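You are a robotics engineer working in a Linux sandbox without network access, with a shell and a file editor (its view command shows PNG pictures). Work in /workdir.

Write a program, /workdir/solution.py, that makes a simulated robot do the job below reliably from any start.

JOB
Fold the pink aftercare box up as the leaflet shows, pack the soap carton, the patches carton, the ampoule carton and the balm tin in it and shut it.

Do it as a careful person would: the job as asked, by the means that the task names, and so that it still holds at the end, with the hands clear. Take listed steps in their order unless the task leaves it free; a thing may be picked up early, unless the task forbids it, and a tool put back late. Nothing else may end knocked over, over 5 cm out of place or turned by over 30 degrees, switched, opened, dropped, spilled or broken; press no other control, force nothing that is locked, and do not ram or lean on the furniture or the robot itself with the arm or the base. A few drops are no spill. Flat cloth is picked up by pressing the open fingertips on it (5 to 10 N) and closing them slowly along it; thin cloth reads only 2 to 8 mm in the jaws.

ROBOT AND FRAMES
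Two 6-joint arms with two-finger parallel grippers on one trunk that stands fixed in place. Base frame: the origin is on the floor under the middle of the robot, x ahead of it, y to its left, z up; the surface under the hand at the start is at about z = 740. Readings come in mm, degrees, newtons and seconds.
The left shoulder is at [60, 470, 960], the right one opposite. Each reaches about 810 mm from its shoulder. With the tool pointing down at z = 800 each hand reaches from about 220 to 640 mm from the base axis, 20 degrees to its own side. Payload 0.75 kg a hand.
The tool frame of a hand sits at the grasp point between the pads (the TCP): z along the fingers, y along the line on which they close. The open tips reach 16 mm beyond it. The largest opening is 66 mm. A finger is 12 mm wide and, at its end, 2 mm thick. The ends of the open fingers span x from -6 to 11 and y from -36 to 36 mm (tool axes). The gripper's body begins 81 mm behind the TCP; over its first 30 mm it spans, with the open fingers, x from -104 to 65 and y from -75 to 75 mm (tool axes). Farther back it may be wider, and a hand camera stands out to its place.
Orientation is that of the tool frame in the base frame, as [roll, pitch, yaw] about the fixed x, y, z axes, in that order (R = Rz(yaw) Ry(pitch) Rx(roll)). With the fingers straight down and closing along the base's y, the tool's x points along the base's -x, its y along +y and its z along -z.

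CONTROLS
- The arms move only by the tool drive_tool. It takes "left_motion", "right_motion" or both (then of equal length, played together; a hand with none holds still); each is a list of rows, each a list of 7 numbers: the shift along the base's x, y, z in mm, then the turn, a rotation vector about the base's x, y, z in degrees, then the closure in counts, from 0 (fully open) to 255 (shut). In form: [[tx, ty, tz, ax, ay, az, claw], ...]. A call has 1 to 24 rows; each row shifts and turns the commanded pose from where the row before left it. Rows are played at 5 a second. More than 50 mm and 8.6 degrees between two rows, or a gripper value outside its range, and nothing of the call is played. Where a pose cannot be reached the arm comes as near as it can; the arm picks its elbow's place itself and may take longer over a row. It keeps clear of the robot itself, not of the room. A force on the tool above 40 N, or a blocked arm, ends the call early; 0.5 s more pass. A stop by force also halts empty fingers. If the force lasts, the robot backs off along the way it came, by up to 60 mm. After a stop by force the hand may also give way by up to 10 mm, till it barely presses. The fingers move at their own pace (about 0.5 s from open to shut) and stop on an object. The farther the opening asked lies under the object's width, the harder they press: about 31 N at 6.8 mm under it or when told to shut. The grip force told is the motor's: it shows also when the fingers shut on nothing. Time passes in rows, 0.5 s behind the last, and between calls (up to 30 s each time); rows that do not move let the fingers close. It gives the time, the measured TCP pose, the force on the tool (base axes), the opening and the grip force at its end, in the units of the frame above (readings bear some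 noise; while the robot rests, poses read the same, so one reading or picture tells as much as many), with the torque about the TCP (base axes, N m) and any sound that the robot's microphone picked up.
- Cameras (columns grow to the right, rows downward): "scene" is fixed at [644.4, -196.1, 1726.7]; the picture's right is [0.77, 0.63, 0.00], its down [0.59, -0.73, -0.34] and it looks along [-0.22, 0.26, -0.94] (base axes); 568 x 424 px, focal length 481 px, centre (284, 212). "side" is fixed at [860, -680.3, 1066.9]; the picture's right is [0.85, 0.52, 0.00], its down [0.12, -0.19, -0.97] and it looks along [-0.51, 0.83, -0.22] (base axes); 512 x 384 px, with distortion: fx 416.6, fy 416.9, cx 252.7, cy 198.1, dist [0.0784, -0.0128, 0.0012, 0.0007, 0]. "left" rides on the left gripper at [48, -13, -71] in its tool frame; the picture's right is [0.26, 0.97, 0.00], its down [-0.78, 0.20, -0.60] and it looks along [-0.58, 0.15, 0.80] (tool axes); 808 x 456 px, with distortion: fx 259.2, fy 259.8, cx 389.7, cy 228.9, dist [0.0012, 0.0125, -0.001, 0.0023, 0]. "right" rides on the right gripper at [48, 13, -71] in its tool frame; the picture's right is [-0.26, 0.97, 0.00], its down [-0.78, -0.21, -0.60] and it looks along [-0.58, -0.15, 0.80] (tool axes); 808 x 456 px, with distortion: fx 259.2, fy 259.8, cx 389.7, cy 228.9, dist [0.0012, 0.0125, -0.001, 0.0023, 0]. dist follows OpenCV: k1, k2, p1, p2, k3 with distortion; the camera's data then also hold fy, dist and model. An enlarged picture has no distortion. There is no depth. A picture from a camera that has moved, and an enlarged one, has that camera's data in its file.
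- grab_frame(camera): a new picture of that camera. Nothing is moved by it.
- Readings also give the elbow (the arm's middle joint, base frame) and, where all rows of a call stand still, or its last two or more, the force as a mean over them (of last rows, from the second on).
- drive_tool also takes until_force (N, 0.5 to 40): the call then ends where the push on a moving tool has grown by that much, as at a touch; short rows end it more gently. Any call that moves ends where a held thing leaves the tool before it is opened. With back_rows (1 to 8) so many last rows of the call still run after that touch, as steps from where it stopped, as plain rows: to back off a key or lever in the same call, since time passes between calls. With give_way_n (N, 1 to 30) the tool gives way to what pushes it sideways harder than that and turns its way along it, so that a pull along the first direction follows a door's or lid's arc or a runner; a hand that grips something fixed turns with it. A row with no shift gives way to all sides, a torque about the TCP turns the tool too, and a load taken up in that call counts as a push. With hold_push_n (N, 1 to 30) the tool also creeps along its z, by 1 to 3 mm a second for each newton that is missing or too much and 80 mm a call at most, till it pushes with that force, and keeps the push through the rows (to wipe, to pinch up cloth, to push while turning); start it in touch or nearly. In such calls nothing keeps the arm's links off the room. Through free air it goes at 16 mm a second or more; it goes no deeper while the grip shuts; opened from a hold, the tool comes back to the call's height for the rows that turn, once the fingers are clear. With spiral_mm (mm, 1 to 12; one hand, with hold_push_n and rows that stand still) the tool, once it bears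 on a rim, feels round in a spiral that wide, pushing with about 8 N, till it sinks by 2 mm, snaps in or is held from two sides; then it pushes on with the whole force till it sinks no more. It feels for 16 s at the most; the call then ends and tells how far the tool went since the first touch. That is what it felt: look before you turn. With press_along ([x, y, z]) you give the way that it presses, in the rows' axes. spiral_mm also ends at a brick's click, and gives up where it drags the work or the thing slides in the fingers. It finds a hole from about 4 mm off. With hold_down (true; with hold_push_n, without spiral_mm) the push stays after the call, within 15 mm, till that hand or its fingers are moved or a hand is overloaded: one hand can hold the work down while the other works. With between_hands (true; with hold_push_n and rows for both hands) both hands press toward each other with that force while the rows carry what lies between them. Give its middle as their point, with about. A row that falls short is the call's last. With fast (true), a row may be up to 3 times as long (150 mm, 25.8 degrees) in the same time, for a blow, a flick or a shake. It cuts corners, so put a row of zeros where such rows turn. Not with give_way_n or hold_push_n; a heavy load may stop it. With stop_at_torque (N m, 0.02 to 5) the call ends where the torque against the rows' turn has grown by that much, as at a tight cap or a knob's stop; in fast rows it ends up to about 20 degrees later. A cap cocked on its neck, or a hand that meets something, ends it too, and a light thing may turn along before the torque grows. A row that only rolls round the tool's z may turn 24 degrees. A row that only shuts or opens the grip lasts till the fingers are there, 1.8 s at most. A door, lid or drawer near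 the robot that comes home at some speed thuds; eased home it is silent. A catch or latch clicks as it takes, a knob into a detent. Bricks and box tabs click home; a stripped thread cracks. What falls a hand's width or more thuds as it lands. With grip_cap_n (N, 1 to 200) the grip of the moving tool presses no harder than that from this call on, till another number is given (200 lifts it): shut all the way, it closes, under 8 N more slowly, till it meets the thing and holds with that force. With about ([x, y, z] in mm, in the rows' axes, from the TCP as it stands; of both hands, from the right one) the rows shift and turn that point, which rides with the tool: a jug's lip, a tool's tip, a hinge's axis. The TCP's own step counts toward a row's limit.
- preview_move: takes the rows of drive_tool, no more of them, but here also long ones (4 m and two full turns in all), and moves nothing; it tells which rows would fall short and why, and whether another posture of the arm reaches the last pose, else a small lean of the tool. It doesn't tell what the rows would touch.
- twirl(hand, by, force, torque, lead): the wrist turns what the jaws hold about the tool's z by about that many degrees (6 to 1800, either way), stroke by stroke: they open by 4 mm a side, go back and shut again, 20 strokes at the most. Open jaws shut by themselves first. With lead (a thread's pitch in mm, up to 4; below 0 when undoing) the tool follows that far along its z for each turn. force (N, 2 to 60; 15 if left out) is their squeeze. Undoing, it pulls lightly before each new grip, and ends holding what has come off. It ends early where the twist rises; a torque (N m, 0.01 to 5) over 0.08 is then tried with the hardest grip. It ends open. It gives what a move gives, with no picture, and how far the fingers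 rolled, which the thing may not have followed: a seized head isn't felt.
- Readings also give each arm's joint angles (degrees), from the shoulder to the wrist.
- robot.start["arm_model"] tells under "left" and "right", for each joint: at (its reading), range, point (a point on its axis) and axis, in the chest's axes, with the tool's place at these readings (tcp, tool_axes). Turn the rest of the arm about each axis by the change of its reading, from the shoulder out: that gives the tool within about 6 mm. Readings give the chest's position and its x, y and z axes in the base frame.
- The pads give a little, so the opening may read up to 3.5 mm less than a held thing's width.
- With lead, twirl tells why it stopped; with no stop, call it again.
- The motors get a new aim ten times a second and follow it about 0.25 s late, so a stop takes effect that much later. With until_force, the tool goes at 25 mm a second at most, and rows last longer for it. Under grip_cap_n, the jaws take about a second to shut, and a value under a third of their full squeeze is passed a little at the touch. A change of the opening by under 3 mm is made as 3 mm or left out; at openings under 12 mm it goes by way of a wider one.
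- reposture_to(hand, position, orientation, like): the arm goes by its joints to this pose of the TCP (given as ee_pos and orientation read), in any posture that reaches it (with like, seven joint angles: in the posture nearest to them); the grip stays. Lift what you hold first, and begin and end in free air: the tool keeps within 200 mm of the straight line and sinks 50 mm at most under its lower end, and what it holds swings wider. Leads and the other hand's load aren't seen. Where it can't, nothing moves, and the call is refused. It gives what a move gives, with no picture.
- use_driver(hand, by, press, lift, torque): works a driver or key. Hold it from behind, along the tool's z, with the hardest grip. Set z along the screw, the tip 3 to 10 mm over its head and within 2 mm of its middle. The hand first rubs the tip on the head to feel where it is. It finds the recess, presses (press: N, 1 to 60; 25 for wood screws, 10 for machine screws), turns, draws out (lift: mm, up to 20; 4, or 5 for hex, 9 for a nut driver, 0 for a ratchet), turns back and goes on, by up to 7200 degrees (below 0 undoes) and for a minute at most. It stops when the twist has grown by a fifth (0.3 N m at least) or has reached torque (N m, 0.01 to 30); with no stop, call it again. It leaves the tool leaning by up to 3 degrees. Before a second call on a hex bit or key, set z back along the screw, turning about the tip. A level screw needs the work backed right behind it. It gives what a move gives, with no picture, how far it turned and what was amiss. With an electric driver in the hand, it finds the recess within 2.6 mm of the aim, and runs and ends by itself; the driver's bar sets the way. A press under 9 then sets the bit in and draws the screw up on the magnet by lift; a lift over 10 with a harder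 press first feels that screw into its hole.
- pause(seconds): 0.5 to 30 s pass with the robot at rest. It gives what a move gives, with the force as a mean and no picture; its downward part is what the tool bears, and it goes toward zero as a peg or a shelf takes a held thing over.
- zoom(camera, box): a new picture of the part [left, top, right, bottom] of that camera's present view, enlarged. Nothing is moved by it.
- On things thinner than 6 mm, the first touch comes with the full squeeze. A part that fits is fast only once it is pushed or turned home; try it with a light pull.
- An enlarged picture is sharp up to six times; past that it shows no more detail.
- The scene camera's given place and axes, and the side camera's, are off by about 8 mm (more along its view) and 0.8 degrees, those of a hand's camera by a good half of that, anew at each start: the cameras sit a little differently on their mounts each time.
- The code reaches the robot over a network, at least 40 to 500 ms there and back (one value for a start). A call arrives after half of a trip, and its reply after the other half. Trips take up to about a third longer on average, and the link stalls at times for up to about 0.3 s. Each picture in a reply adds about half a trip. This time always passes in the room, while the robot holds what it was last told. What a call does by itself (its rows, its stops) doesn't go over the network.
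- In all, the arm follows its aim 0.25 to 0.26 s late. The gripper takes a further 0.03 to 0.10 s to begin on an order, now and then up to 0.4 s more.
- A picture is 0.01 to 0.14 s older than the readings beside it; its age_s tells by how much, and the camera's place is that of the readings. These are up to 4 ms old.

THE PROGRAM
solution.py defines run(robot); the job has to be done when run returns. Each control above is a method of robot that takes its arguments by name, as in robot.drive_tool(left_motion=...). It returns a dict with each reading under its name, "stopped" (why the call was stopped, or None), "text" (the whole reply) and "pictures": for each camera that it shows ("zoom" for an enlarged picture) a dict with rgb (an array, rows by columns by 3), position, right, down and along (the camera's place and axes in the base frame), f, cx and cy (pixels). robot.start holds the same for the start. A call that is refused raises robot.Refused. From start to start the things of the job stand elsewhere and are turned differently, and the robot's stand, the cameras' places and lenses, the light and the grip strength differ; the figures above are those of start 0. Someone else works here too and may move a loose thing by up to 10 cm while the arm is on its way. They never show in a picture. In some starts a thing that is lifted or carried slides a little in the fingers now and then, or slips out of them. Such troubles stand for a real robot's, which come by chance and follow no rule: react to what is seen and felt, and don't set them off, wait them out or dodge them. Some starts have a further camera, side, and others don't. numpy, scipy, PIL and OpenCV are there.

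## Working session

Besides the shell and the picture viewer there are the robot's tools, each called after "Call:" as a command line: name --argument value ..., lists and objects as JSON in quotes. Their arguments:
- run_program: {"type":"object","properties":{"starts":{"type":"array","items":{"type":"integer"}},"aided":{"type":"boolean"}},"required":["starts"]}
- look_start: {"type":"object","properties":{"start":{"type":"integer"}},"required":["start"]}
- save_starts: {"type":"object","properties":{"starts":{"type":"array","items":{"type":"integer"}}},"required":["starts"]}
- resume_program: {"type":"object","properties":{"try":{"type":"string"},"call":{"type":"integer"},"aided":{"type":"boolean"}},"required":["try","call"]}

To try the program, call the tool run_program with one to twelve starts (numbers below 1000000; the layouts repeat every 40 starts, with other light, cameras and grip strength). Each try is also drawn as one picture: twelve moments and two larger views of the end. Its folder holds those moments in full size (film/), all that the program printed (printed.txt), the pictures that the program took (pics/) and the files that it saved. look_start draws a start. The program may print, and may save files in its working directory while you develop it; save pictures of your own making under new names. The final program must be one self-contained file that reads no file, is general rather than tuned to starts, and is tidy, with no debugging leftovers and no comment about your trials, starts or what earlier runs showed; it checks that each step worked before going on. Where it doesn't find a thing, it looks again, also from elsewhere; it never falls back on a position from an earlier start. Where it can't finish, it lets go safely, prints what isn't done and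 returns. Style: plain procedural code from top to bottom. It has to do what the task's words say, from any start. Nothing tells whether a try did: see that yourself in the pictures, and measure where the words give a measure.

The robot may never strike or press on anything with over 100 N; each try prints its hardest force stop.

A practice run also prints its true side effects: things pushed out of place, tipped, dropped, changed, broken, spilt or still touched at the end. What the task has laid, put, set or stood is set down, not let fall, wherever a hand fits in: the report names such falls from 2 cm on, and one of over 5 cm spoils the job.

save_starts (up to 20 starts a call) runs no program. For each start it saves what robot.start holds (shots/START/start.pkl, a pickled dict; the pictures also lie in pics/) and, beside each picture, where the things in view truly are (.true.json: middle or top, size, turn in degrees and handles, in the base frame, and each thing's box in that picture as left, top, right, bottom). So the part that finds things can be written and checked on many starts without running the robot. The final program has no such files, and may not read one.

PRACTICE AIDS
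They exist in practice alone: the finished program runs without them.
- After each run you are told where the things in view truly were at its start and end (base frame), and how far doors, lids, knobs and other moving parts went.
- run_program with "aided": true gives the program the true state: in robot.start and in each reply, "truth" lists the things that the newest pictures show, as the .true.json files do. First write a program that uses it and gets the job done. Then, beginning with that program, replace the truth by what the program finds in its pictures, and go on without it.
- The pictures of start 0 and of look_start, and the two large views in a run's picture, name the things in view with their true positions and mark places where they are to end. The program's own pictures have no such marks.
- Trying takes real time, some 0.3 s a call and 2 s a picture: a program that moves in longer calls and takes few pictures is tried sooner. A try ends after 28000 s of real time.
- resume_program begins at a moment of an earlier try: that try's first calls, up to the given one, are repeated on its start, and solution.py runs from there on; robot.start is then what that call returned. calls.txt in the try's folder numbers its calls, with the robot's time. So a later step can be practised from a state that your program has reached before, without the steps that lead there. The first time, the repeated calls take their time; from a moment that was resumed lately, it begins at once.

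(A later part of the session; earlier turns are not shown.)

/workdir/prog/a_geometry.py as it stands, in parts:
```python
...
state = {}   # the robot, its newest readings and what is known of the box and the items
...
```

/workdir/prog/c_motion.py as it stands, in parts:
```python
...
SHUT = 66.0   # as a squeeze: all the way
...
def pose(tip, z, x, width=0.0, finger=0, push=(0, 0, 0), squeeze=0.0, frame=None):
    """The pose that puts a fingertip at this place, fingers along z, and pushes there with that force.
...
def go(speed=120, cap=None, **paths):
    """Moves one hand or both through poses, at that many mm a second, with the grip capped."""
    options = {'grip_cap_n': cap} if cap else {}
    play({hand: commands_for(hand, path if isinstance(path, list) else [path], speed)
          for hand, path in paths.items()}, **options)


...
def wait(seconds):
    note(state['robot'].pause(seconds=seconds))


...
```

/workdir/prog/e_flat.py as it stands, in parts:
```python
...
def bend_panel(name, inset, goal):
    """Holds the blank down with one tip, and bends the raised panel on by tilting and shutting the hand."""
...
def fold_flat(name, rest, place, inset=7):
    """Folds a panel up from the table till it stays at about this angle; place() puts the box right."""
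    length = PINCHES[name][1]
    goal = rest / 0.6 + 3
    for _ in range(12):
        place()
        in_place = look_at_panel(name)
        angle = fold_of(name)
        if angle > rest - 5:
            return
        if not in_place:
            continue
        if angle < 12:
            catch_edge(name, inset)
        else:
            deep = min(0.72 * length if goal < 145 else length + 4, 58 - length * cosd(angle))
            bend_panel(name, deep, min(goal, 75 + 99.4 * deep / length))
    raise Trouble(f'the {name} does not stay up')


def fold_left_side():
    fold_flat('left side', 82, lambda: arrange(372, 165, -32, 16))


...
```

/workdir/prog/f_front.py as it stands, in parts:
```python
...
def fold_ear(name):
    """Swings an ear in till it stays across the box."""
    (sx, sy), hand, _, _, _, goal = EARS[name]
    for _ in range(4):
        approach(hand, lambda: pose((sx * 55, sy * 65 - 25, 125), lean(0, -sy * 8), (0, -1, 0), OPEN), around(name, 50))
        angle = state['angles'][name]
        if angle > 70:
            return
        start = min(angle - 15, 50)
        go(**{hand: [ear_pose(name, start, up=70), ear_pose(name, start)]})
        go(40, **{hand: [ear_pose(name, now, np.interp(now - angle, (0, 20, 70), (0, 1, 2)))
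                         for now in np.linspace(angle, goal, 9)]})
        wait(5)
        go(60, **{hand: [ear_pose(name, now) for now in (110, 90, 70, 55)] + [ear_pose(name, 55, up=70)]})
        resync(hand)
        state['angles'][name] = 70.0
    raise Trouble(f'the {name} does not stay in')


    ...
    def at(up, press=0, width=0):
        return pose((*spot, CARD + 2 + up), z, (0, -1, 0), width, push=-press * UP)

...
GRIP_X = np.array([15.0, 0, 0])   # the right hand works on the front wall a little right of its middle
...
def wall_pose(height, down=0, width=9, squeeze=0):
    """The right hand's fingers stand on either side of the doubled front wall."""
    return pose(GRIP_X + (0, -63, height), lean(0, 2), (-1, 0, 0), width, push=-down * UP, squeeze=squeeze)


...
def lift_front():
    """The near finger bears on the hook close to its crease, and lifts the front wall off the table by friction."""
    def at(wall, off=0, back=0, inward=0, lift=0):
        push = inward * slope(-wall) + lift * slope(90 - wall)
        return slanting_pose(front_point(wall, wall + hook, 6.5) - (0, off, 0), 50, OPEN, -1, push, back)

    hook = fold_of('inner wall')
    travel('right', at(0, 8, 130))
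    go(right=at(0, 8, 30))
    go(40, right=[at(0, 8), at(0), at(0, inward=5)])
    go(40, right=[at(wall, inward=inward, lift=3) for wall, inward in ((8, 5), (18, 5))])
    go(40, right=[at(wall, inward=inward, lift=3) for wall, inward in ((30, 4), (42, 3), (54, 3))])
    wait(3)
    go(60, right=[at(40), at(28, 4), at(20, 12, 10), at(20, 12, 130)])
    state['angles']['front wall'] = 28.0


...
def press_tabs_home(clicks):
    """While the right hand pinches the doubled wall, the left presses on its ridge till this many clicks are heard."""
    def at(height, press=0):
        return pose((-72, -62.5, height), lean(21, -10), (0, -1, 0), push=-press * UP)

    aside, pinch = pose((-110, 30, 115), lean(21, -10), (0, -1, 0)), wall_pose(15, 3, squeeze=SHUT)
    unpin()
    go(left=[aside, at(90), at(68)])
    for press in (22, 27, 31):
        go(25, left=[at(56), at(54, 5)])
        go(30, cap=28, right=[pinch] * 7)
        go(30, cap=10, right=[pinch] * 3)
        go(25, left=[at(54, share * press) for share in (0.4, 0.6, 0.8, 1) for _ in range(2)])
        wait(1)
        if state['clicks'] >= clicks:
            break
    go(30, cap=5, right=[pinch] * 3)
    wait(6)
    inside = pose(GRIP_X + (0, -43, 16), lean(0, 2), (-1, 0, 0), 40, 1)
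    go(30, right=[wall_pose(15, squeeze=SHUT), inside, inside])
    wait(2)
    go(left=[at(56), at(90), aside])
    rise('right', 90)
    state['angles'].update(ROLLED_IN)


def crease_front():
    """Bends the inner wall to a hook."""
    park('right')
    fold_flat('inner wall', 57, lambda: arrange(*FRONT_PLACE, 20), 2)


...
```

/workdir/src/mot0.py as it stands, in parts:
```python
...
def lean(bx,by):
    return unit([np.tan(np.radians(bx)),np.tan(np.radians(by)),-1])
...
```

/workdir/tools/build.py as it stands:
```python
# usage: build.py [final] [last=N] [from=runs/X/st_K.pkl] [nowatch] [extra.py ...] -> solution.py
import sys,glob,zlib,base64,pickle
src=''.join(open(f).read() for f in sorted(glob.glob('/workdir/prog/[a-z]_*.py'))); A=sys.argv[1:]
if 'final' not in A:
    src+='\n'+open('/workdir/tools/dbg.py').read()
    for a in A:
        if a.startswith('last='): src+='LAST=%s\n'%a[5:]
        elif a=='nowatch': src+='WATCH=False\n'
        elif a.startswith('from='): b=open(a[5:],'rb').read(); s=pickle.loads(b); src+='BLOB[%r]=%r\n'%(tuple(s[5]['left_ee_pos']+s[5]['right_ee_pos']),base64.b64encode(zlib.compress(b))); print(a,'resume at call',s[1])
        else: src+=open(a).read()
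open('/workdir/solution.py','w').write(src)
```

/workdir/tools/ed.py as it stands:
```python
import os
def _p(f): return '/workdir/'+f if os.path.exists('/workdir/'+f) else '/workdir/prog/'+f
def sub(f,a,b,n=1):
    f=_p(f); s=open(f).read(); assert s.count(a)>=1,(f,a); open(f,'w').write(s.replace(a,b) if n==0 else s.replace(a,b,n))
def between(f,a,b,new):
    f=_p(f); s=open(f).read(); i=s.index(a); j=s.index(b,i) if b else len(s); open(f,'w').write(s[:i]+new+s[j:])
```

```bash
cd /workdir && cat runs/068_start12/log.txt | cut -c1-200 | head -60; grep -E "roll_front|bear|press_tabs" runs/068_start12/trace.txt | head -50 | cut -c1-200
```

```text
STEP 5 roll the front wall in call 322 t 631
 look 326 pin l   160/0.99/0.8 [370.0, 96.0, -33.0] err [1.0, -7.0, -1.0] nudge 0.0 
 look 332 fold_front r   147/0.98/1.1 [374.0, 98.0, -32.0] err [4.0, -4.0, -0.0] nudge 0.1 ls=76(72) rs=73(nan) lfe=79(80) rfe=80(80) fw=-1(nan) wt=4(4) iw=59(57)
   ~ lift_front 339 iw99 rfe80 ls72 wt11 fw15 lfe80 rs72 [372.0, 103.0, -31.0, 0.0]
 look 343 fold_front r   120/0.90/1.3 [377.0, 98.0, -31.0] err [5.0, -5.0, 0.0] nudge 0.1 ls=76(72) rs=73(nan) lfe=79(80) rfe=80(80) fw=7(nan) wt=11(4) iw=49(58)
 look 348 pin l   160/0.99/0.8 [371.0, 98.0, -32.0] err [-1.0, -5.0, -1.0] nudge 0.2 wt=11(4) iw=49(58)
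 look 353 fold_front r   146/0.94/1.2 [377.0, 98.0, -31.0] err [5.0, -5.0, 0.0] nudge 0.1 ls=76(72) rs=74(nan) lfe=79(80) rfe=80(80) fw=2(nan) wt=5(4) iw=60(58)
   ~ lift_front 360 iw68 wt7 rfe80 fw53 ls72 lfe80 rs72 [375.0, 105.0, -29.0, 0.0]
 look 364 fold_front r   128/0.97/1.2 [379.0, 101.0, -30.0] err [4.0, -4.0, -1.0] nudge 0.1 ls=76(72) rs=71(nan) lfe=79(80) rfe=80(80) fw=28(27) wt=6(4) iw=60(58)
   ~ roll 367 iw58 wt4 fw27 rfe80 ls72 lfe80 [375.0, 105.0, -29.0, 0.0]
   ~ roll 369 iw56 wt3 fw88 rfe91 ls71 lfe91 rs72 [375.0, 105.0, -29.0, 2.0]
   ~ roll 371 wt3 iw55 fw89 rfe93 ls71 lfe93 rs72 [375.0, 105.0, -29.0, 0.0]
   ~ roll 373 wt4 iw62 fw91 rfe98 ls72 lfe98 rs73 [375.0, 105.0, -29.0, 0.0]
   ~ roll 375 wt6 iw67 fw94 rfe104 ls74 lfe104 rs74 [375.0, 105.0, -29.0, 0.0]
   ~ roll 377 wt6 iw72 fw93 rfe103 ls75 lfe104 rs75 [375.0, 105.0, -29.0, 0.0]
   ~ roll 379 wt6 iw77 fw91 rfe101 ls76 lfe102 rs76 [375.0, 105.0, -29.0, 0.0]
   ~ roll 381 wt6 iw80 fw90 rfe100 ls76 lfe100 rs76 [375.0, 105.0, -29.0, 0.0]
   ~ roll 383 iw83 wt6 fw93 rfe105 ls78 lfe106 rs78 [375.0, 105.0, -29.0, 0.0]
   ~ roll 385 iw85 wt6 fw93 rfe105 ls79 lfe105 rs79 [375.0, 105.0, -29.0, 0.0]
   ~ roll 387 iw88 wt6 fw92 rfe103 ls79 lfe104 rs79 [375.0, 105.0, -29.0, 0.0]
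   ~ roll 389 wt6 iw90 fw90 rfe101 ls80 lfe102 rs80 [375.0, 105.0, -29.0, 0.0]
   ~ roll 391 iw95 wt6 fw92 rfe103 ls82 lfe104 rs82 [375.0, 105.0, -29.0, 0.0]
   ~ roll 393 iw98 wt6 fw92 rfe102 ls83 lfe103 rs83 [375.0, 105.0, -29.0, 0.0]
   ~ roll 395 iw119 wt22 fw90 rfe90 ls85 lfe90 rs85 [375.0, 104.0, -29.0, 0.0]
   ~ roll 397 iw119 fw90 wt33 rfe90 ls86 lfe90 rs86 [375.0, 104.0, -29.0, 0.0]
   ~ roll 399 iw125 fw90 wt30 rfe90 ls87 lfe90 rs87 [374.0, 104.0, -30.0, 0.0]
   ~ roll 401 iw124 fw90 wt43 rfe90 ls87 lfe90 rs87 [373.0, 103.0, -31.0, 0.0]
   ~ roll 403 iw122 fw90 wt52 rfe90 ls88 lfe90 rs88 [373.0, 103.0, -31.0, 0.0]
   roll_front 403 ->  
  TEXT 422 ['heard: click, click']
   ~ press_tabs_home 424 iw99 fw90 wt81 rfe90 lfe90 ls89 rs89 [372.0, 105.0, -30.0, 0.0]
   ~ press_tabs_home 427 iw91 wt90 fw90 rfe90 lfe90 ls89 rs89 [372.0, 105.0, -30.0, 0.0]
   press_tabs_home 429 2 ->  
 look 432 fold_front r   105/0.93/1.8 [375.0, 101.0, -30.0] err [4.0, -5.0, -0.0] nudge 0.1 ls=89(89) rs=90(89) lfe=89(90) rfe=89(90) fw=90(89) wt=84(89) iw=96(91)
END call 432 t 831
   ~ end 433 wt89 ls89 fw89 iw91 rfe90 lfe90 rs89 [371.0, 106.0, -30.0, 0.0]
366 roll_front  r [23.1, -109.1, 53.0] off [-1.2, -0.5, 0.8] F [-1.0, -6.0, 3.0] w 65.6/66 g 0.1
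368 roll_front  r [15.5, -53.5, 74.0] off [0.5, 0.9, 0.4] F [-0.0, -11.0, 2.0] w 66.0/66 g 1.8
370 roll_front  r [13.1, -57.5, 68.4] off [-1.9, 0.8, 0.6] F [-0.0, -3.0, 2.0] w 52.2/52 g 0.3
372 bear_down  r [14.8, -51.0, 60.3] off [-0.2, 2.0, 2.8] F [0.0, -8.0, 4.0] w 49.2/48 g 0.6
374 bear_down  r [14.3, -47.6, 59.1] off [-0.7, 4.2, 7.3] F [-1.0, -7.0, 8.0] w 44.8/43 g 1.1
376 bear_down  r [14.4, -47.1, 57.1] off [-0.6, 4.7, 5.3] F [1.0, 7.0, 12.0] w 43.0/43 g 3.6
378 bear_down  r [14.3, -49.3, 55.6] off [-0.7, 2.5, 3.8] F [-1.0, 4.0, 12.0] w 43.2/43 g 4.7
380 bear_down  r [14.7, -50.3, 54.0] off [-0.4, 1.6, 2.3] F [-1.0, -0.0, 14.0] w 43.2/43 g 5.0
382 bear_down  r [14.0, -46.0, 52.7] off [-1.0, 6.1, 5.8] F [-1.0, -1.0, 14.0] w 40.0/39 g 4.7
384 bear_down  r [13.8, -46.5, 51.6] off [-1.3, 5.6, 4.7] F [0.0, 11.0, 17.0] w 40.2/39 g 5.5
386 bear_down  r [13.9, -48.0, 50.8] off [-1.2, 4.2, 3.9] F [-0.0, 8.0, 18.0] w 40.4/39 g 6.4
388 bear_down  r [13.9, -49.0, 49.8] off [-1.2, 3.2, 2.9] F [-2.0, 5.0, 18.0] w 40.4/39 g 6.4
390 bear_down  r [13.8, -47.3, 49.3] off [-1.3, 6.0, 8.0] F [-2.0, -6.0, 20.0] w 37.6/35 g 7.7
392 bear_down  r [13.7, -47.7, 47.8] off [-1.3, 5.6, 6.5] F [-1.0, -5.0, 20.0] w 37.2/35 g 7.1
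394 bear_down  r [13.8, -56.9, 28.5] off [-1.3, -2.9, -12.7] F [0.0, 5.0, 11.0] w 35.6/35 g 2.1
396 bear_down  r [13.5, -57.5, 21.4] off [-1.5, -1.8, -11.9] F [-1.0, 12.0, 8.0] w 30.8/30 g 2.3
398 bear_down  r [14.2, -58.8, 19.3] off [-0.9, -0.5, -7.4] F [-1.0, -5.0, -1.0] w 25.6/23 g 2.7
400 bear_down  r [13.4, -62.4, 17.4] off [-1.6, -0.6, -4.7] F [-2.0, 18.0, 0.0] w 16.6/15 g 6.3
402 roll_front  r [13.3, -64.1, 15.9] off [-1.7, -1.0, 0.9] F [1.0, 10.0, 3.0] w 12.0/9 g 7.4
406 press_tabs_home  l [-76.6, -62.1, 63.8] off [-4.4, 0.4, -4.2] F [-1.0, -1.0, 2.0] w 0.0/0 g 0.0
407 press_tabs_home  l [-74.2, -63.6, 55.8] off [-2.3, -1.0, 1.7] F [-3.0, 1.0, 16.0] w 0.0/0 g 0.1
408 press_tabs_home  r [14.4, -65.3, 15.6] off [-0.6, -2.3, 0.6] F [1.0, 5.0, -1.0] w 8.0/9 g 25.9
409 press_tabs_home  r [14.5, -65.3, 15.5] off [-0.5, -2.2, 0.5] F [2.0, 6.0, -1.0] w 8.0/9 g 25.7
410 press_tabs_home  l [-74.1, -63.2, 55.6] off [-2.1, -0.7, 1.6] F [1.0, 0.0, 28.0] w 0.0/0 g 0.0
411 press_tabs_home  l [-74.1, -63.1, 55.7] off [-2.1, -0.6, 1.7] F [1.0, 1.0, 27.0] w 0.0/0 g 0.1 r [14.6, -64.7, 15.4] off [-0.4, -1.7, 0.4] F [0.0, 5.0, -1.0] w 8.0/9 g 26.5
412 press_tabs_home  l [-71.3, -64.7, 56.0] off [0.6, -2.1, 1.9] F [-0.0, -0.0, 13.0] w 0.0/0 g 0.1
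413 press_tabs_home  r [14.5, -64.7, 15.4] off [-0.5, -1.6, 0.4] F [1.0, 4.0, 0.0] w 8.2/9 g 25.8
414 press_tabs_home  r [14.5, -64.7, 15.4] off [-0.5, -1.6, 0.4] F [1.0, 5.0, 0.0] w 8.2/9 g 26.2
415 press_tabs_home  l [-71.9, -63.4, 55.5] off [0.1, -0.9, 1.5] F [4.0, -1.0, 27.0] w 0.0/0 g 0.1
416 press_tabs_home  l [-71.9, -63.2, 55.5] off [-0.0, -0.7, 1.5] F [5.0, -2.0, 25.0] w 0.0/0 g 0.0 r [14.1, -64.4, 15.2] off [-0.9, -1.4, 0.2] F [0.0, 6.0, -1.0] w 8.6/9 g 12.0
417 press_tabs_home  l [-71.8, -63.6, 55.5] off [0.1, -1.0, 1.5] F [-1.0, 0.0, 13.0] w 0.0/0 g 0.1
418 press_tabs_home  r [13.6, -64.5, 15.2] off [-1.4, -1.5, 0.2] F [-0.0, -3.0, 0.0] w 8.0/9 g 33.0
419 press_tabs_home  r [13.6, -64.6, 15.2] off [-1.4, -1.5, 0.2] F [0.0, -3.0, 0.0] w 8.6/9 g 11.0
420 press_tabs_home  l [-72.3, -62.9, 55.1] off [-0.4, -0.4, 1.1] F [8.0, -4.0, 30.0] w 0.0/0 g 0.2
421 press_tabs_home  l [-72.5, -62.8, 54.9] off [-0.5, -0.3, 0.9] F [8.0, -3.0, 29.0] w 0.0/0 g 0.1 r [13.2, -65.1, 15.2] off [-1.8, -2.0, 0.2] F [-0.0, -3.0, 0.0] w 8.8/9 g 12.1
422 press_tabs_home  r [13.3, -64.3, 15.3] off [-1.7, -1.2, 0.3] F [1.0, 5.0, -1.0] w 9.0/9 g 6.7
423 press_tabs_home  l [-73.2, -62.0, 53.7] off [-1.1, 0.5, -0.3] F [6.0, -3.0, 29.0] w 0.0/0 g 0.0 r [13.0, -64.2, 15.2] off [-1.9, -1.2, 0.2] F [-0.0, 5.0, -0.0] w 9.2/9 g 6.5
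425 press_tabs_home  r [12.5, -57.9, 21.7] off [-2.4, 4.8, 6.4] F [-0.0, 8.0, -2.0] w 40.4/40 g 0.1
426 press_tabs_home  l [-74.0, -61.2, 52.7] off [-1.9, 1.2, -1.2] F [6.0, -2.0, 27.0] w 0.0/0 g 0.1 r [12.6, -58.0, 21.7] off [-2.4, 4.7, 6.4] F [1.0, 8.0, -2.0] w 40.4/40 g 0.1
428 press_tabs_home  l [-112.4, 30.5, 116.3] off [-2.4, 0.5, 1.3] F [5.0, -3.0, -3.0] w 0.0/0 g 0.0
```

```bash
cd /workdir && grep -E "lift_front" runs/068_start12/trace.txt runs/067_start12/trace.txt -h | cut -c1-200
```

```text
334 lift_front  r [26.5, -135.7, 51.5] off [-1.2, 0.4, 1.4] F [-0.0, -4.0, 4.0] w 65.6/66 g 0.2
335 lift_front  r [16.1, -108.2, 33.2] off [1.0, -0.9, 0.5] F [1.0, -9.0, -0.0] w 66.0/66 g 1.0
336 lift_front  r [17.2, -101.5, 52.9] off [2.1, 0.7, 1.3] F [1.0, -6.0, -5.0] w 66.0/66 g 1.1
337 lift_front  r [16.7, -75.7, 82.0] off [1.6, 1.0, 1.7] F [-1.0, -8.0, 2.0] w 65.8/66 g 0.3
338 lift_front  l [-44.4, 51.7, 4.5] off [-1.9, 0.3, 0.1] F [1.0, 2.0, 24.0] w 0.0/0 g 0.0 r [16.7, -75.5, 82.0] off [1.6, 1.1, 1.7] F [0.0, -8.0, 3.0] w 65.8/66 g 0.7
340 lift_front  r [69.6, -204.6, 129.1] off [-0.3, -0.9, -0.2] F [1.0, 5.0, -3.0] w 65.6/66 g 0.0
355 lift_front  r [27.4, -135.7, 50.8] off [-0.2, 0.3, 0.5] F [-1.0, -4.0, 3.0] w 65.6/66 g 0.1
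356 lift_front  r [16.4, -106.9, 35.4] off [1.3, 0.1, 2.5] F [2.0, -8.0, -0.0] w 66.0/66 g 0.7
357 lift_front  r [18.2, -100.9, 52.7] off [3.1, 1.0, 1.0] F [1.0, -7.0, -6.0] w 66.0/66 g 1.3
358 lift_front  r [16.2, -74.6, 82.0] off [1.1, 1.7, 1.7] F [-0.0, -9.0, 4.0] w 65.8/66 g 0.8
359 lift_front  l [-49.2, 51.6, 3.4] off [-4.4, -0.6, -1.0] F [-1.0, 2.0, 23.0] w 0.0/0 g 0.0 r [16.2, -74.3, 82.1] off [1.2, 2.1, 1.8] F [-0.0, -9.0, 2.0] w 65.8/66 g 0.3
361 lift_front  r [68.5, -204.3, 128.6] off [-1.4, -0.8, -0.8] F [2.0, 5.0, -4.0] w 65.6/66 g 0.0
332 lift_front  r [24.2, -132.5, 49.4] off [-3.5, 3.8, -0.7] F [-1.0, -5.0, 3.0] w 65.6/66 g 0.1
334 lift_front  r [16.3, -105.7, 30.2] off [1.3, 1.7, -2.3] F [2.0, -12.0, 1.0] w 66.0/66 g 1.5
336 lift_front  r [18.4, -100.2, 48.5] off [3.4, 2.1, -3.0] F [3.0, -11.0, -5.0] w 66.0/66 g 0.9
338 lift_front  r [15.6, -71.2, 82.3] off [0.6, 5.5, 2.0] F [0.0, -10.0, 4.0] w 65.6/66 g 0.3
340 lift_front  l [-42.8, 53.8, 4.4] off [-1.9, 1.9, -0.0] F [0.0, 3.0, 25.0] w 0.0/0 g 0.2 r [15.6, -70.9, 82.0] off [0.6, 5.8, 1.7] F [0.0, -9.0, 6.0] w 65.6/66 g 0.0
342 lift_front  r [67.4, -201.6, 127.7] off [-2.4, 2.2, -1.6] F [1.0, 6.0, -4.0] w 65.6/66 g 0.0
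```

```bash
cd /workdir && cat > /tmp/e.py <<'EOF'
exec(open('/workdir/tools/ed.py').read())
sub('f_front.py',"wall + hook, 6.5)","wall + hook, 4)")
sub('f_front.py',"""at(0, inward=5)])
    go(40, right=[at(wall, inward=inward, lift=3) for wall, inward in ((8, 5), (18, 5))])
    go(40, right=[at(wall, inward=inward, lift=3) for wall, inward in ((30, 4), (42, 3), (54, 3))])
""","""at(0, inward=7)])
    go(40, right=[at(wall, inward=inward, lift=2) for wall, inward in ((8, 7), (18, 7), (30, 5), (42, 4), (56, 3))])
""")
sub('f_front.py',"fold_flat('inner wall', 57,","fold_flat('inner wall', 54,")
sub('f_front.py',"start = min(angle - 15, 50)","start = np.clip(angle - 15, -18, 50)")
between('f_front.py',"    for press in (22, 27, 31):","    go(left=[at(56), at(90), aside])","""    for press in (24, 28, 31):
        go(25, left=[at(56), at(54, 5)])
        go(30, cap=28, right=[pinch] * 10)
        go(25, left=[at(54, share * press) for share in (0.4, 0.6, 0.8, 1) for _ in range(2)])
        go(30, cap=5, right=[pinch] * 3)
        wait(3)
        if state['clicks'] >= clicks:
            break
    inside = pose(GRIP_X + (0, -43, 16), lean(0, 2), (-1, 0, 0), 40, 1)
    go(30, right=[wall_pose(15, squeeze=SHUT), inside, inside])
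    wait(4)
""")
sub('e_flat.py',"""    goal = rest / 0.6 + 3
""","""    goal, leeway = rest / 0.6 + 3, 4
""")
sub('e_flat.py',"if angle > rest - 5:","if angle > rest - leeway:")
sub('e_flat.py',"""            bend_panel(name, deep, min(goal, 75 + 99.4 * deep / length))
""","""            reach = 75 + 99.4 * deep / length
            bend_panel(name, deep, min(goal, reach))
            leeway += 2.5 * (reach >= goal)
""")
sub('e_flat.py',"side', 82,","side', 85,",0)
EOF
python /tmp/e.py
python tools/build.py exp/two.py
```

```text
(no output)
```

Call:
run_program --starts '[10,14,15,16,18,19]' --aided true

```text
start 10: the program ran to its end; ended at 1288 s after 617 calls; force stops 0; side effects: none; picture: runs/069_start10/film.png
truly, at the start (base frame, mm): pink aftercare box middle [334.0, 114.0, 741.0], turned -63.0 degrees; soap carton middle [483.0, -84.0, 758.0], turned -49.0 degrees; pink aftercare box inside top [335.0, 114.0, 743.0], turned -63.0 degrees; patches carton middle [631.0, -88.0, 757.0], turned -49.0 degrees; ampoule carton middle [566.0, -12.0, 757.0], turned -49.0 degrees; balm tin middle [548.0, -160.0, 757.0], turned -49.0 degrees; pink aftercare box right front ear middle [302.0, -28.0, 741.0], turned to -0.0 degrees (shut 90.0, open 0.0); pink aftercare box right side middle [385.0, 14.0, 741.0], turned to -0.0 degrees (shut 90.0, open 0.0); aftercare board middle [557.0, -86.0, 744.0], turned -49.0 degrees; pink aftercare box left side middle [283.0, 214.0, 741.0], turned to -0.0 degrees (shut 90.0, open 0.0); pink aftercare box right back ear middle [466.0, 56.0, 741.0], turned to 0.0 degrees (shut 90.0, open 0.0); pink aftercare box back wall middle [416.0, 156.0, 741.0], turned to -0.0 degrees (shut 90.0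, open 0.0); pink aftercare box left back ear middle [364.0, 255.0, 741.0], turned to 0.0 degrees (shut 90.0, open 0.0); pink aftercare box front wall middle [251.0, 72.0, 741.0], turned to -0.0 degrees (shut 90.0, open 0.0); pink aftercare box left front ear middle [200.0, 171.0, 741.0], turned to -0.0 degrees (shut 90.0, open 0.0); pink aftercare box wall top middle [226.0, 59.0, 741.0], turned to -0.0 degrees (shut 90.0, open 0.0)
truly, at the end (base frame, mm): pink aftercare box middle [376.0, 109.0, 742.0], turned -19.0 degrees; soap carton middle [483.0, -84.0, 758.0], turned -49.0 degrees; pink aftercare box inside top [377.0, 110.0, 743.0], turned -19.0 degrees; patches carton middle [631.0, -88.0, 757.0], turned -49.0 degrees; ampoule carton middle [566.0, -12.0, 757.0], turned -49.0 degrees; balm tin middle [548.0, -160.0, 757.0], turned -49.0 degrees; pink aftercare box left lid wing middle [357.0, 308.0, 760.0], turned to 85.2 degrees (shut 90.0, open 0.0); pink aftercare box left back ear middle [343.0, 190.0, 767.0], turned to 83.8 degrees (shut 90.0, open 0.0); pink aftercare box left side middle [294.0, 137.0, 767.0], turned to 89.2 degrees (shut 90.0, open 0.0); pink aftercare box lid flap middle [459.0, 347.0, 759.0], turned to 56.1 degrees (shut 90.0, open 0.0); pink aftercare box lid middle [435.0, 278.0, 741.0], turned to 0.0 degrees (shut 90.0, open 0.0); pink aftercare box back wall middle [406.0, 196.0, 741.0], turned to -0.0 degrees (shut 90.0, open 0.0); pink aftercare box right back ear middle [454.0, 153.0, 767.0], turned to 82.6 degrees (shut 90.0, open 0.0); pink aftercare box right lid wing middle [513.0, 254.0, 760.0], turned to 90.4 degrees (shut 90.0, open 0.0); pink aftercare box wall top middle [356.0, 49.0, 793.0], turned to 87.1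 degrees (shut 90.0, open 0.0); pink aftercare box left front ear middle [301.0, 68.0, 767.0], turned to 89.6 degrees (shut 90.0, open 0.0)
truly, parts that move: pink aftercare box right front ear turns from 90 (shut) to 0 (open) degrees: -0 at the start, -18 to 135.7 on the way, 89.6 at the end; pink aftercare box right side turns from 90 (shut) to 0 (open) degrees: -0 at the start, -0 to 142.7 on the way, 89.2 at the end; pink aftercare box left side turns from 90 (shut) to 0 (open) degrees: -0 at the start, -0 to 137.6 on the way, 89.2 at the end; pink aftercare box right back ear turns from 90 (shut) to 0 (open) degrees: 0 at the start, -18 to 141.7 on the way, 82.6 at the end; pink aftercare box back wall turns from 90 (shut) to 0 (open) degrees: -0 at the start, -0.9 to 2.3 on the way, -0 at the end; pink aftercare box left back ear turns from 90 (shut) to 0 (open) degrees: 0 at the start, -6.2 to 143.8 on the way, 83.8 at the end; pink aftercare box front wall turns from 90 (shut) to 0 (open) degrees: -0 at the start, -0.4 to 90.6 on the way, 89.4 at the end; pink aftercare box left front ear turns from 90 (shut) to 0 (open) degrees: -0 at the start, -6.2 to 131.2 on the way, 89.6 at the end
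Could not fold the back wall up: the right hand cannot reach a pose
Could not fold the back wall up: the right hand cannot reach a pose

start 14: the program ran to its end; ended at 1938 s after 1010 calls; force stops 1, the hardest at 46 N; side effects: ac patches on the floor; ac patches was dropped, not set down; patches carton was let fall 79 cm into its place; picture: runs/069_start14/film.png
truly, at the start (base frame, mm): pink aftercare box middle [320.0, 116.0, 741.0], turned -22.0 degrees; soap carton middle [475.0, -48.0, 758.0], turned -54.0 degrees; pink aftercare box inside top [320.0, 117.0, 743.0], turned -22.0 degrees; patches carton middle [623.0, -64.0, 757.0], turned -54.0 degrees; ampoule carton middle [563.0, 17.0, 757.0], turned -54.0 degrees; balm tin middle [534.0, -129.0, 757.0], turned -54.0 degrees; pink aftercare box right front ear middle [389.0, -12.0, 741.0], turned to -0.0 degrees (shut 90.0, open 0.0); pink aftercare box inner wall middle [264.0, -23.0, 741.0], turned to -0.0 degrees (shut 90.0, open 0.0); pink aftercare box wall top middle [274.0, 3.0, 741.0], turned to -0.0 degrees (shut 90.0, open 0.0); pink aftercare box front wall middle [285.0, 30.0, 741.0], turned to -0.0 degrees (shut 90.0, open 0.0); pink aftercare box back wall middle [354.0, 201.0, 741.0], turned to -0.0 degrees (shut 90.0, open 0.0); pink aftercare box lid middle [386.0, 282.0, 741.0], turned to -0.0 degrees (shut 90.0, open 0.0); pink aftercare box right back ear middle [458.0, 159.0, 741.0], turned to 0.0 degrees (shut 90.0, open 0.0); pink aftercare box right lid wing middle [481.0, 247.0, 741.0], turned to 0.0 degrees (shut 90.0, open 0.0); pink aftercare box left back ear middle [250.0, 243.0, 741.0], turned to 0.0 degrees (shut 90.0, open 0.0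); pink aftercare box right side middle [424.0, 74.0, 741.0], turned to -0.0 degrees (shut 90.0, open 0.0)
truly, at the end (base frame, mm): pink aftercare box middle [393.0, 70.0, 741.0], turned -66.0 degrees; soap carton middle [400.0, 111.0, 753.0], turned -66.0 degrees; pink aftercare box inside top [395.0, 71.0, 743.0], turned -66.0 degrees; patches carton middle [280.0, -227.0, 9.0], turned 90.0 degrees; ampoule carton middle [567.0, 12.0, 757.0], turned -53.0 degrees; balm tin middle [476.0, -54.0, 757.0], turned -43.0 degrees; pink aftercare box right front ear middle [359.0, -8.0, 768.0], turned to 89.6 degrees (shut 90.0, open 0.0); pink aftercare box wall top middle [335.0, 44.0, 793.0], turned to 81.6 degrees (shut 90.0, open 0.0); pink aftercare box front wall middle [332.0, 43.0, 767.0], turned to 89.5 degrees (shut 90.0, open 0.0); pink aftercare box inner wall middle [338.0, 46.0, 768.0], turned to 97.5 degrees (shut 90.0, open 0.0); pink aftercare box left front ear middle [312.0, 97.0, 768.0], turned to 89.6 degrees (shut 90.0, open 0.0); pink aftercare box left side middle [358.0, 150.0, 767.0], turned to 88.9 degrees (shut 90.0, open 0.0); pink aftercare box left lid wing middle [493.0, 206.0, 827.0], turned to 86.4 degrees (shut 90.0, open 0.0); pink aftercare box left back ear middle [429.0, 151.0, 768.0], turned to 84.7 degrees (shut 90.0, open 0.0); pink aftercare box right side middle [428.0, -9.0, 767.0], turned to 89.0 degrees (shut 90.0, open 0.0); pink aftercare box lid flap middle [580.0, 154.0, 868.0], turned to 51.5 degrees (shut 90.0, open 0.0)
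truly, parts that move: pink aftercare box right front ear turns from 90 (shut) to 0 (open) degrees: -0 at the start, -18.3 to 132.8 on the way, 89.6 at the end; pink aftercare box inner wall turns from 90 (shut) to 0 (open) degrees: -0 at the start, -0.1 to 121.6 on the way, 97.5 at the end; pink aftercare box wall top turns from 90 (shut) to 0 (open) degrees: -0 at the start, -2.1 to 87.6 on the way, 81.6 at the end; pink aftercare box front wall turns from 90 (shut) to 0 (open) degrees: -0 at the start, -0.7 to 90.8 on the way, 89.5 at the end; pink aftercare box back wall turns from 90 (shut) to 0 (open) degrees: -0 at the start, -0.9 to 41.4 on the way, 37.7 at the end; pink aftercare box lid turns from 90 (shut) to 0 (open) degrees: -0 at the start, -1 to 14.2 on the way, -0.3 at the end; pink aftercare box right back ear turns from 90 (shut) to 0 (open) degrees: 0 at the start, -18.2 to 143.4 on the way, 84.7 at the end; pink aftercare box right lid wing turns from 90 (shut) to 0 (open) degrees: 0 at the start, 0 to 153.1 on the way, 90.2 at the end
Could not crease the wings: stopped in row 13 (left hand): the force on the tool passed its limit at 46 N (the readings are from after the stop); the commanded pose is now the measured one
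Could not pack the patches carton: the patches carton does not get into the box
Could not pack the patches carton: the box is not to be seen

start 15: the program ran to its end; ended at 1917 s after 833 calls; force stops 1, the hardest at 41 N; side effects: ac board is still touched; ac patches is still touched; picture: runs/069_start15/film.png
truly, at the start (base frame, mm): pink aftercare box middle [341.0, 141.0, 741.0], turned -80.0 degrees; soap carton middle [468.0, -56.0, 758.0], turned -66.0 degrees; pink aftercare box inside top [342.0, 141.0, 743.0], turned -80.0 degrees; patches carton middle [609.0, -102.0, 757.0], turned -66.0 degrees; ampoule carton middle [568.0, -11.0, 757.0], turned -66.0 degrees; balm tin middle [509.0, -147.0, 757.0], turned -66.0 degrees; pink aftercare box front wall middle [250.0, 125.0, 741.0], turned to -0.0 degrees (shut 90.0, open 0.0); pink aftercare box back wall middle [432.0, 157.0, 741.0], turned to -0.0 degrees (shut 90.0, open 0.0); pink aftercare box wall top middle [221.0, 120.0, 741.0], turned to -0.0 degrees (shut 90.0, open 0.0); pink aftercare box right side middle [360.0, 30.0, 741.0], turned to -0.0 degrees (shut 90.0, open 0.0); pink aftercare box left side middle [322.0, 251.0, 741.0], turned to -0.0 degrees (shut 90.0, open 0.0); aftercare board middle [539.0, -79.0, 744.0], turned -66.0 degrees; pink aftercare box right front ear middle [269.0, 15.0, 741.0], turned to -0.0 degrees (shut 90.0, open 0.0); pink aftercare box inner wall middle [193.0, 116.0, 741.0], turned to -0.0 degrees (shut 90.0, open 0.0); pink aftercare box left front ear middle [231.0, 236.0, 741.0], turned to -0.0 degrees (shut 90.0, open 0.0); pink aftercare box right back ear middle [450.0, 46.0, 741.0], turned to 0.0 degrees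 (shut 90.0, open 0.0)
truly, at the end (base frame, mm): pink aftercare box middle [351.0, 67.0, 741.0], turned -26.0 degrees; soap carton middle [325.0, 104.0, 753.0], turned -26.0 degrees; pink aftercare box inside top [352.0, 69.0, 743.0], turned -26.0 degrees; patches carton middle [567.0, -124.0, 760.0], turned -74.0 degrees; ampoule carton middle [572.0, -10.0, 757.0], turned -67.0 degrees; balm tin middle [502.0, -58.0, 757.0], turned -54.0 degrees; aftercare board middle [541.0, -78.0, 744.0], turned -67.0 degrees; pink aftercare box right side middle [429.0, 29.0, 767.0], turned to 89.4 degrees (shut 90.0, open 0.0); pink aftercare box left lid wing middle [340.0, 235.0, 828.0], turned to 85.8 degrees (shut 90.0, open 0.0); pink aftercare box wall top middle [323.0, 10.0, 793.0], turned to 87.3 degrees (shut 90.0, open 0.0); pink aftercare box right front ear middle [375.0, -15.0, 767.0], turned to 89.6 degrees (shut 90.0, open 0.0); pink aftercare box lid flap middle [440.0, 249.0, 871.0], turned to 54.2 degrees (shut 90.0, open 0.0); pink aftercare box lid middle [419.0, 206.0, 812.0], turned to -0.1 degrees (shut 90.0, open 0.0); pink aftercare box left back ear middle [327.0, 152.0, 767.0], turned to 85.1 degrees (shut 90.0, open 0.0); pink aftercare box right lid wing middle [489.0, 162.0, 828.0], turned to 89.4 degrees (shut 90.0, open 0.0); pink aftercare box left side middle [273.0, 106.0, 767.0], turned to 89.2 degrees (shut 90.0, open 0.0)
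truly, parts that move: pink aftercare box front wall turns from 90 (shut) to 0 (open) degrees: -0 at the start, -0.4 to 92.2 on the way, 89.4 at the end; pink aftercare box back wall turns from 90 (shut) to 0 (open) degrees: -0 at the start, -0.8 to 41.8 on the way, 39.1 at the end; pink aftercare box wall top turns from 90 (shut) to 0 (open) degrees: -0 at the start, -0 to 92.1 on the way, 87.3 at the end; pink aftercare box right side turns from 90 (shut) to 0 (open) degrees: -0 at the start, -0 to 143.9 on the way, 89.4 at the end; pink aftercare box left side turns from 90 (shut) to 0 (open) degrees: -0 at the start, -0 to 136.5 on the way, 89.2 at the end; pink aftercare box right front ear turns from 90 (shut) to 0 (open) degrees: -0 at the start, -21.3 to 135 on the way, 89.6 at the end; pink aftercare box inner wall turns from 90 (shut) to 0 (open) degrees: -0 at the start, -0 to 123.9 on the way, 91.7 at the end; pink aftercare box left front ear turns from 90 (shut) to 0 (open) degrees: -0 at the start, -4.1 to 133.3 on the way, 89.6 at the end
Could not pack the patches carton: the box is not to be seen
Could not pack the patches carton: the box is not to be seen from near

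start 16: the program ran to its end; ended at 1117 s after 583 calls; force stops 0; side effects: none; picture: runs/069_start16/film.png
truly, at the start (base frame, mm): pink aftercare box middle [357.0, 135.0, 741.0], turned -55.0 degrees; soap carton middle [478.0, -84.0, 758.0], turned -40.0 degrees; pink aftercare box inside top [359.0, 136.0, 743.0], turned -55.0 degrees; patches carton middle [625.0, -65.0, 757.0], turned -40.0 degrees; ampoule carton middle [549.0, 0.0, 757.0], turned -40.0 degrees; balm tin middle [554.0, -149.0, 757.0], turned -40.0 degrees; pink aftercare box back wall middle [433.0, 188.0, 741.0], turned to -0.0 degrees (shut 90.0, open 0.0); pink aftercare box left back ear middle [368.0, 280.0, 741.0], turned to 0.0 degrees (shut 90.0, open 0.0); pink aftercare box lid middle [504.0, 239.0, 741.0], turned to -0.0 degrees (shut 90.0, open 0.0); pink aftercare box left side middle [293.0, 227.0, 741.0], turned to -0.0 degrees (shut 90.0, open 0.0); pink aftercare box left lid wing middle [448.0, 323.0, 741.0], turned to 0.0 degrees (shut 90.0, open 0.0); pink aftercare box right back ear middle [497.0, 97.0, 741.0], turned to 0.0 degrees (shut 90.0, open 0.0); pink aftercare box right side middle [422.0, 44.0, 741.0], turned to -0.0 degrees (shut 90.0, open 0.0); pink aftercare box right lid wing middle [564.0, 158.0, 741.0], turned to 0.0 degrees (shut 90.0, open 0.0); pink aftercare box front wall middle [282.0, 82.0, 741.0], turned to -0.0 degrees (shut 90.0, open 0.0); pink aftercare box lid flap middle [571.0, 286.0, 741.0], turned to 0.0 degrees (shut 90.0, open 0.0)
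truly, at the end (base frame, mm): pink aftercare box middle [358.0, 111.0, 742.0], turned -16.0 degrees; soap carton middle [478.0, -84.0, 758.0], turned -40.0 degrees; pink aftercare box inside top [359.0, 113.0, 743.0], turned -16.0 degrees; patches carton middle [625.0, -65.0, 757.0], turned -40.0 degrees; ampoule carton middle [549.0, 0.0, 757.0], turned -40.0 degrees; balm tin middle [554.0, -149.0, 757.0], turned -40.0 degrees; pink aftercare box left lid wing middle [326.0, 309.0, 760.0], turned to 83.6 degrees (shut 90.0, open 0.0); pink aftercare box left back ear middle [320.0, 191.0, 767.0], turned to 83.8 degrees (shut 90.0, open 0.0); pink aftercare box lid flap middle [426.0, 355.0, 759.0], turned to 54.7 degrees (shut 90.0, open 0.0); pink aftercare box lid middle [406.0, 284.0, 741.0], turned to 0.0 degrees (shut 90.0, open 0.0); pink aftercare box left side middle [275.0, 134.0, 767.0], turned to 89.3 degrees (shut 90.0, open 0.0); pink aftercare box back wall middle [383.0, 200.0, 742.0], turned to -0.0 degrees (shut 90.0, open 0.0); pink aftercare box right back ear middle [432.0, 160.0, 767.0], turned to 83.6 degrees (shut 90.0, open 0.0); pink aftercare box right lid wing middle [486.0, 265.0, 760.0], turned to 89.5 degrees (shut 90.0, open 0.0); pink aftercare box wall top middle [341.0, 50.0, 793.0], turned to 88.1 degrees (shut 90.0, open 0.0); pink aftercare box left front ear middle [286.0, 65.0, 767.0], turned to 89.6 degrees (shut 90.0, open 0.0)
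truly, parts that move: pink aftercare box back wall turns from 90 (shut) to 0 (open) degrees: -0 at the start, -0.7 to 2.5 on the way, -0 at the end; pink aftercare box left back ear turns from 90 (shut) to 0 (open) degrees: 0 at the start, -7.9 to 144.5 on the way, 83.8 at the end; pink aftercare box lid turns from 90 (shut) to 0 (open) degrees: -0 at the start, -0.1 to 0.2 on the way, 0 at the end; pink aftercare box left side turns from 90 (shut) to 0 (open) degrees: -0 at the start, -0 to 138.4 on the way, 89.3 at the end; pink aftercare box left lid wing turns from 90 (shut) to 0 (open) degrees: 0 at the start, 0 to 142.5 on the way, 83.6 at the end; pink aftercare box right back ear turns from 90 (shut) to 0 (open) degrees: 0 at the start, -14.8 to 143.9 on the way, 83.6 at the end; pink aftercare box right side turns from 90 (shut) to 0 (open) degrees: -0 at the start, -0 to 141.7 on the way, 89.3 at the end; pink aftercare box right lid wing turns from 90 (shut) to 0 (open) degrees: 0 at the start, 0 to 150.9 on the way, 89.5 at the end
Could not fold the back wall up: the right hand cannot reach a pose
Could not fold the back wall up: the right hand cannot reach a pose

start 18: the program ran to its end; ended at 1764 s after 799 calls; force stops 0; side effects: none; picture: runs/069_start18/film.png
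truly, at the start (base frame, mm): pink aftercare box middle [315.0, 150.0, 741.0], turned -64.0 degrees; soap carton middle [452.0, -86.0, 758.0], turned -45.0 degrees; pink aftercare box inside top [317.0, 150.0, 743.0], turned -64.0 degrees; patches carton middle [601.0, -78.0, 757.0], turned -45.0 degrees; ampoule carton middle [530.0, -8.0, 757.0], turned -45.0 degrees; balm tin middle [523.0, -156.0, 757.0], turned -45.0 degrees; pink aftercare box back wall middle [398.0, 190.0, 741.0], turned to -0.0 degrees (shut 90.0, open 0.0); pink aftercare box left back ear middle [349.0, 290.0, 741.0], turned to 0.0 degrees (shut 90.0, open 0.0); pink aftercare box lid middle [477.0, 228.0, 741.0], turned to -0.0 degrees (shut 90.0, open 0.0); pink aftercare box left side middle [266.0, 251.0, 741.0], turned to -0.0 degrees (shut 90.0, open 0.0); pink aftercare box right back ear middle [447.0, 89.0, 741.0], turned to 0.0 degrees (shut 90.0, open 0.0); pink aftercare box left lid wing middle [435.0, 320.0, 741.0], turned to 0.0 degrees (shut 90.0, open 0.0); pink aftercare box right side middle [364.0, 49.0, 741.0], turned to -0.0 degrees (shut 90.0, open 0.0); pink aftercare box front wall middle [232.0, 109.0, 741.0], turned to -0.0 degrees (shut 90.0, open 0.0); pink aftercare box right lid wing middle [523.0, 138.0, 741.0], turned to 0.0 degrees (shut 90.0, open 0.0); pink aftercare box left front ear middle [183.0, 210.0, 741.0], turned to -0.0 degrees (shut 90.0, open 0.0)
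truly, at the end (base frame, mm): pink aftercare box middle [370.0, 130.0, 742.0], turned -22.0 degrees; soap carton middle [452.0, -86.0, 758.0], turned -45.0 degrees; pink aftercare box inside top [371.0, 132.0, 743.0], turned -22.0 degrees; patches carton middle [601.0, -78.0, 757.0], turned -45.0 degrees; ampoule carton middle [530.0, -8.0, 757.0], turned -45.0 degrees; balm tin middle [523.0, -156.0, 757.0], turned -45.0 degrees; pink aftercare box left back ear middle [341.0, 214.0, 767.0], turned to 83.1 degrees (shut 90.0, open 0.0); pink aftercare box left side middle [290.0, 163.0, 767.0], turned to 89.3 degrees (shut 90.0, open 0.0); pink aftercare box left lid wing middle [345.0, 337.0, 742.0], turned to 1.0 degrees (shut 90.0, open 0.0); pink aftercare box back wall middle [405.0, 216.0, 742.0], turned to -0.0 degrees (shut 90.0, open 0.0); pink aftercare box right back ear middle [449.0, 170.0, 767.0], turned to 84.6 degrees (shut 90.0, open 0.0); pink aftercare box wall top middle [346.0, 71.0, 793.0], turned to 87.9 degrees (shut 90.0, open 0.0); pink aftercare box lid middle [437.0, 297.0, 742.0], turned to 0.1 degrees (shut 90.0, open 0.0); pink aftercare box left front ear middle [293.0, 93.0, 767.0], turned to 89.6 degrees (shut 90.0, open 0.0); pink aftercare box inner wall middle [348.0, 75.0, 768.0], turned to 91.2 degrees (shut 90.0, open 0.0); pink aftercare box front wall middle [345.0, 68.0, 767.0], turned to 89.4 degrees (shut 90.0, open 0.0)
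truly, parts that move: pink aftercare box back wall turns from 90 (shut) to 0 (open) degrees: -0 at the start, -0.8 to 1.9 on the way, -0 at the end; pink aftercare box left back ear turns from 90 (shut) to 0 (open) degrees: 0 at the start, -5.7 to 142.4 on the way, 83.1 at the end; pink aftercare box lid turns from 90 (shut) to 0 (open) degrees: -0 at the start, -0.3 to 0.2 on the way, 0.1 at the end; pink aftercare box left side turns from 90 (shut) to 0 (open) degrees: -0 at the start, -0 to 137 on the way, 89.3 at the end; pink aftercare box right back ear turns from 90 (shut) to 0 (open) degrees: 0 at the start, -25.6 to 144.6 on the way, 84.6 at the end; pink aftercare box left lid wing turns from 90 (shut) to 0 (open) degrees: 0 at the start, 0 to 1.3 on the way, 1 at the end; pink aftercare box right side turns from 90 (shut) to 0 (open) degrees: -0 at the start, -0 to 145.4 on the way, 89.3 at the end; pink aftercare box front wall turns from 90 (shut) to 0 (open) degrees: -0 at the start, -0.1 to 93.9 on the way, 89.4 at the end
Could not roll the front wall in: the front wall does not hold
Could not crease the wings: the right hand cannot reach a pose
Could not crease the wings: the right hand cannot reach a pose

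start 19: the program ran to its end; ended at 1646 s after 831 calls; force stops 1, the hardest at 48 N; side effects: ac patches is still touched; picture: runs/069_start19/film.png
truly, at the start (base frame, mm): pink aftercare box middle [367.0, 133.0, 741.0], turned -46.0 degrees; soap carton middle [457.0, -101.0, 758.0], turned -43.0 degrees; pink aftercare box inside top [368.0, 134.0, 743.0], turned -46.0 degrees; patches carton middle [605.0, -89.0, 757.0], turned -43.0 degrees; ampoule carton middle [533.0, -20.0, 757.0], turned -43.0 degrees; balm tin middle [530.0, -169.0, 757.0], turned -43.0 degrees; pink aftercare box right front ear middle [377.0, -12.0, 741.0], turned to -0.0 degrees (shut 90.0, open 0.0); pink aftercare box left side middle [290.0, 214.0, 741.0], turned to -0.0 degrees (shut 90.0, open 0.0); pink aftercare box front wall middle [300.0, 69.0, 741.0], turned to -0.0 degrees (shut 90.0, open 0.0); pink aftercare box left front ear middle [223.0, 150.0, 741.0], turned to -0.0 degrees (shut 90.0, open 0.0); pink aftercare box wall top middle [279.0, 49.0, 741.0], turned to -0.0 degrees (shut 90.0, open 0.0); pink aftercare box back wall middle [434.0, 196.0, 741.0], turned to -0.0 degrees (shut 90.0, open 0.0); pink aftercare box left back ear middle [357.0, 277.0, 741.0], turned to 0.0 degrees (shut 90.0, open 0.0); pink aftercare box inner wall middle [259.0, 30.0, 741.0], turned to -0.0 degrees (shut 90.0, open 0.0); pink aftercare box right side middle [444.0, 52.0, 741.0], turned to -0.0 degrees (shut 90.0, open 0.0); aftercare board middle [531.0, -95.0, 744.0], turned -43.0 degrees
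truly, at the end (base frame, mm): pink aftercare box middle [323.0, 27.0, 741.0], turned -47.0 degrees; soap carton middle [318.0, 66.0, 753.0], turned -47.0 degrees; pink aftercare box inside top [324.0, 28.0, 743.0], turned -47.0 degrees; patches carton middle [255.0, 5.0, 810.0], turned 12.0 degrees; ampoule carton middle [533.0, -21.0, 757.0], turned -43.0 degrees; balm tin middle [454.0, -101.0, 757.0], turned -33.0 degrees; pink aftercare box wall top middle [277.0, -17.0, 793.0], turned to 79.4 degrees (shut 90.0, open 0.0); pink aftercare box inner wall middle [279.0, -14.0, 769.0], turned to 99.7 degrees (shut 90.0, open 0.0); pink aftercare box front wall middle [274.0, -19.0, 767.0], turned to 89.5 degrees (shut 90.0, open 0.0); pink aftercare box left front ear middle [237.0, 25.0, 768.0], turned to 89.6 degrees (shut 90.0, open 0.0); pink aftercare box left side middle [263.0, 90.0, 767.0], turned to 88.8 degrees (shut 90.0, open 0.0); pink aftercare box right front ear middle [316.0, -59.0, 768.0], turned to 89.6 degrees (shut 90.0, open 0.0); pink aftercare box left back ear middle [330.0, 115.0, 768.0], turned to 84.7 degrees (shut 90.0, open 0.0); pink aftercare box right side middle [383.0, -36.0, 767.0], turned to 88.8 degrees (shut 90.0, open 0.0); pink aftercare box right back ear middle [409.0, 28.0, 768.0], turned to 88.6 degrees (shut 90.0, open 0.0); pink aftercare box back wall middle [386.0, 87.0, 758.0], turned to 38.6 degrees (shut 90.0, open 0.0)
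truly, parts that move: pink aftercare box right front ear turns from 90 (shut) to 0 (open) degrees: -0 at the start, -20.1 to 134.8 on the way, 89.6 at the end; pink aftercare box left side turns from 90 (shut) to 0 (open) degrees: -0 at the start, -0 to 139 on the way, 88.8 at the end; pink aftercare box front wall turns from 90 (shut) to 0 (open) degrees: -0 at the start, -0.6 to 90.5 on the way, 89.5 at the end; pink aftercare box left front ear turns from 90 (shut) to 0 (open) degrees: -0 at the start, -9.2 to 133.3 on the way, 89.6 at the end; pink aftercare box wall top turns from 90 (shut) to 0 (open) degrees: -0 at the start, -2.2 to 82 on the way, 79.4 at the end; pink aftercare box back wall turns from 90 (shut) to 0 (open) degrees: -0 at the start, -1.6 to 42.1 on the way, 38.6 at the end; pink aftercare box left back ear turns from 90 (shut) to 0 (open) degrees: 0 at the start, -9.2 to 142.3 on the way, 84.7 at the end; pink aftercare box inner wall turns from 90 (shut) to 0 (open) degrees: -0 at the start, -0.1 to 120.5 on the way, 99.7 at the end
Could not pack the patches carton: the box is not to be seen
Could not pack the patches carton: stopped in row 5 (right hand): the force on the tool passed its limit at 48 N (the readings are from after the stop); the commanded pose is now the measured one
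```

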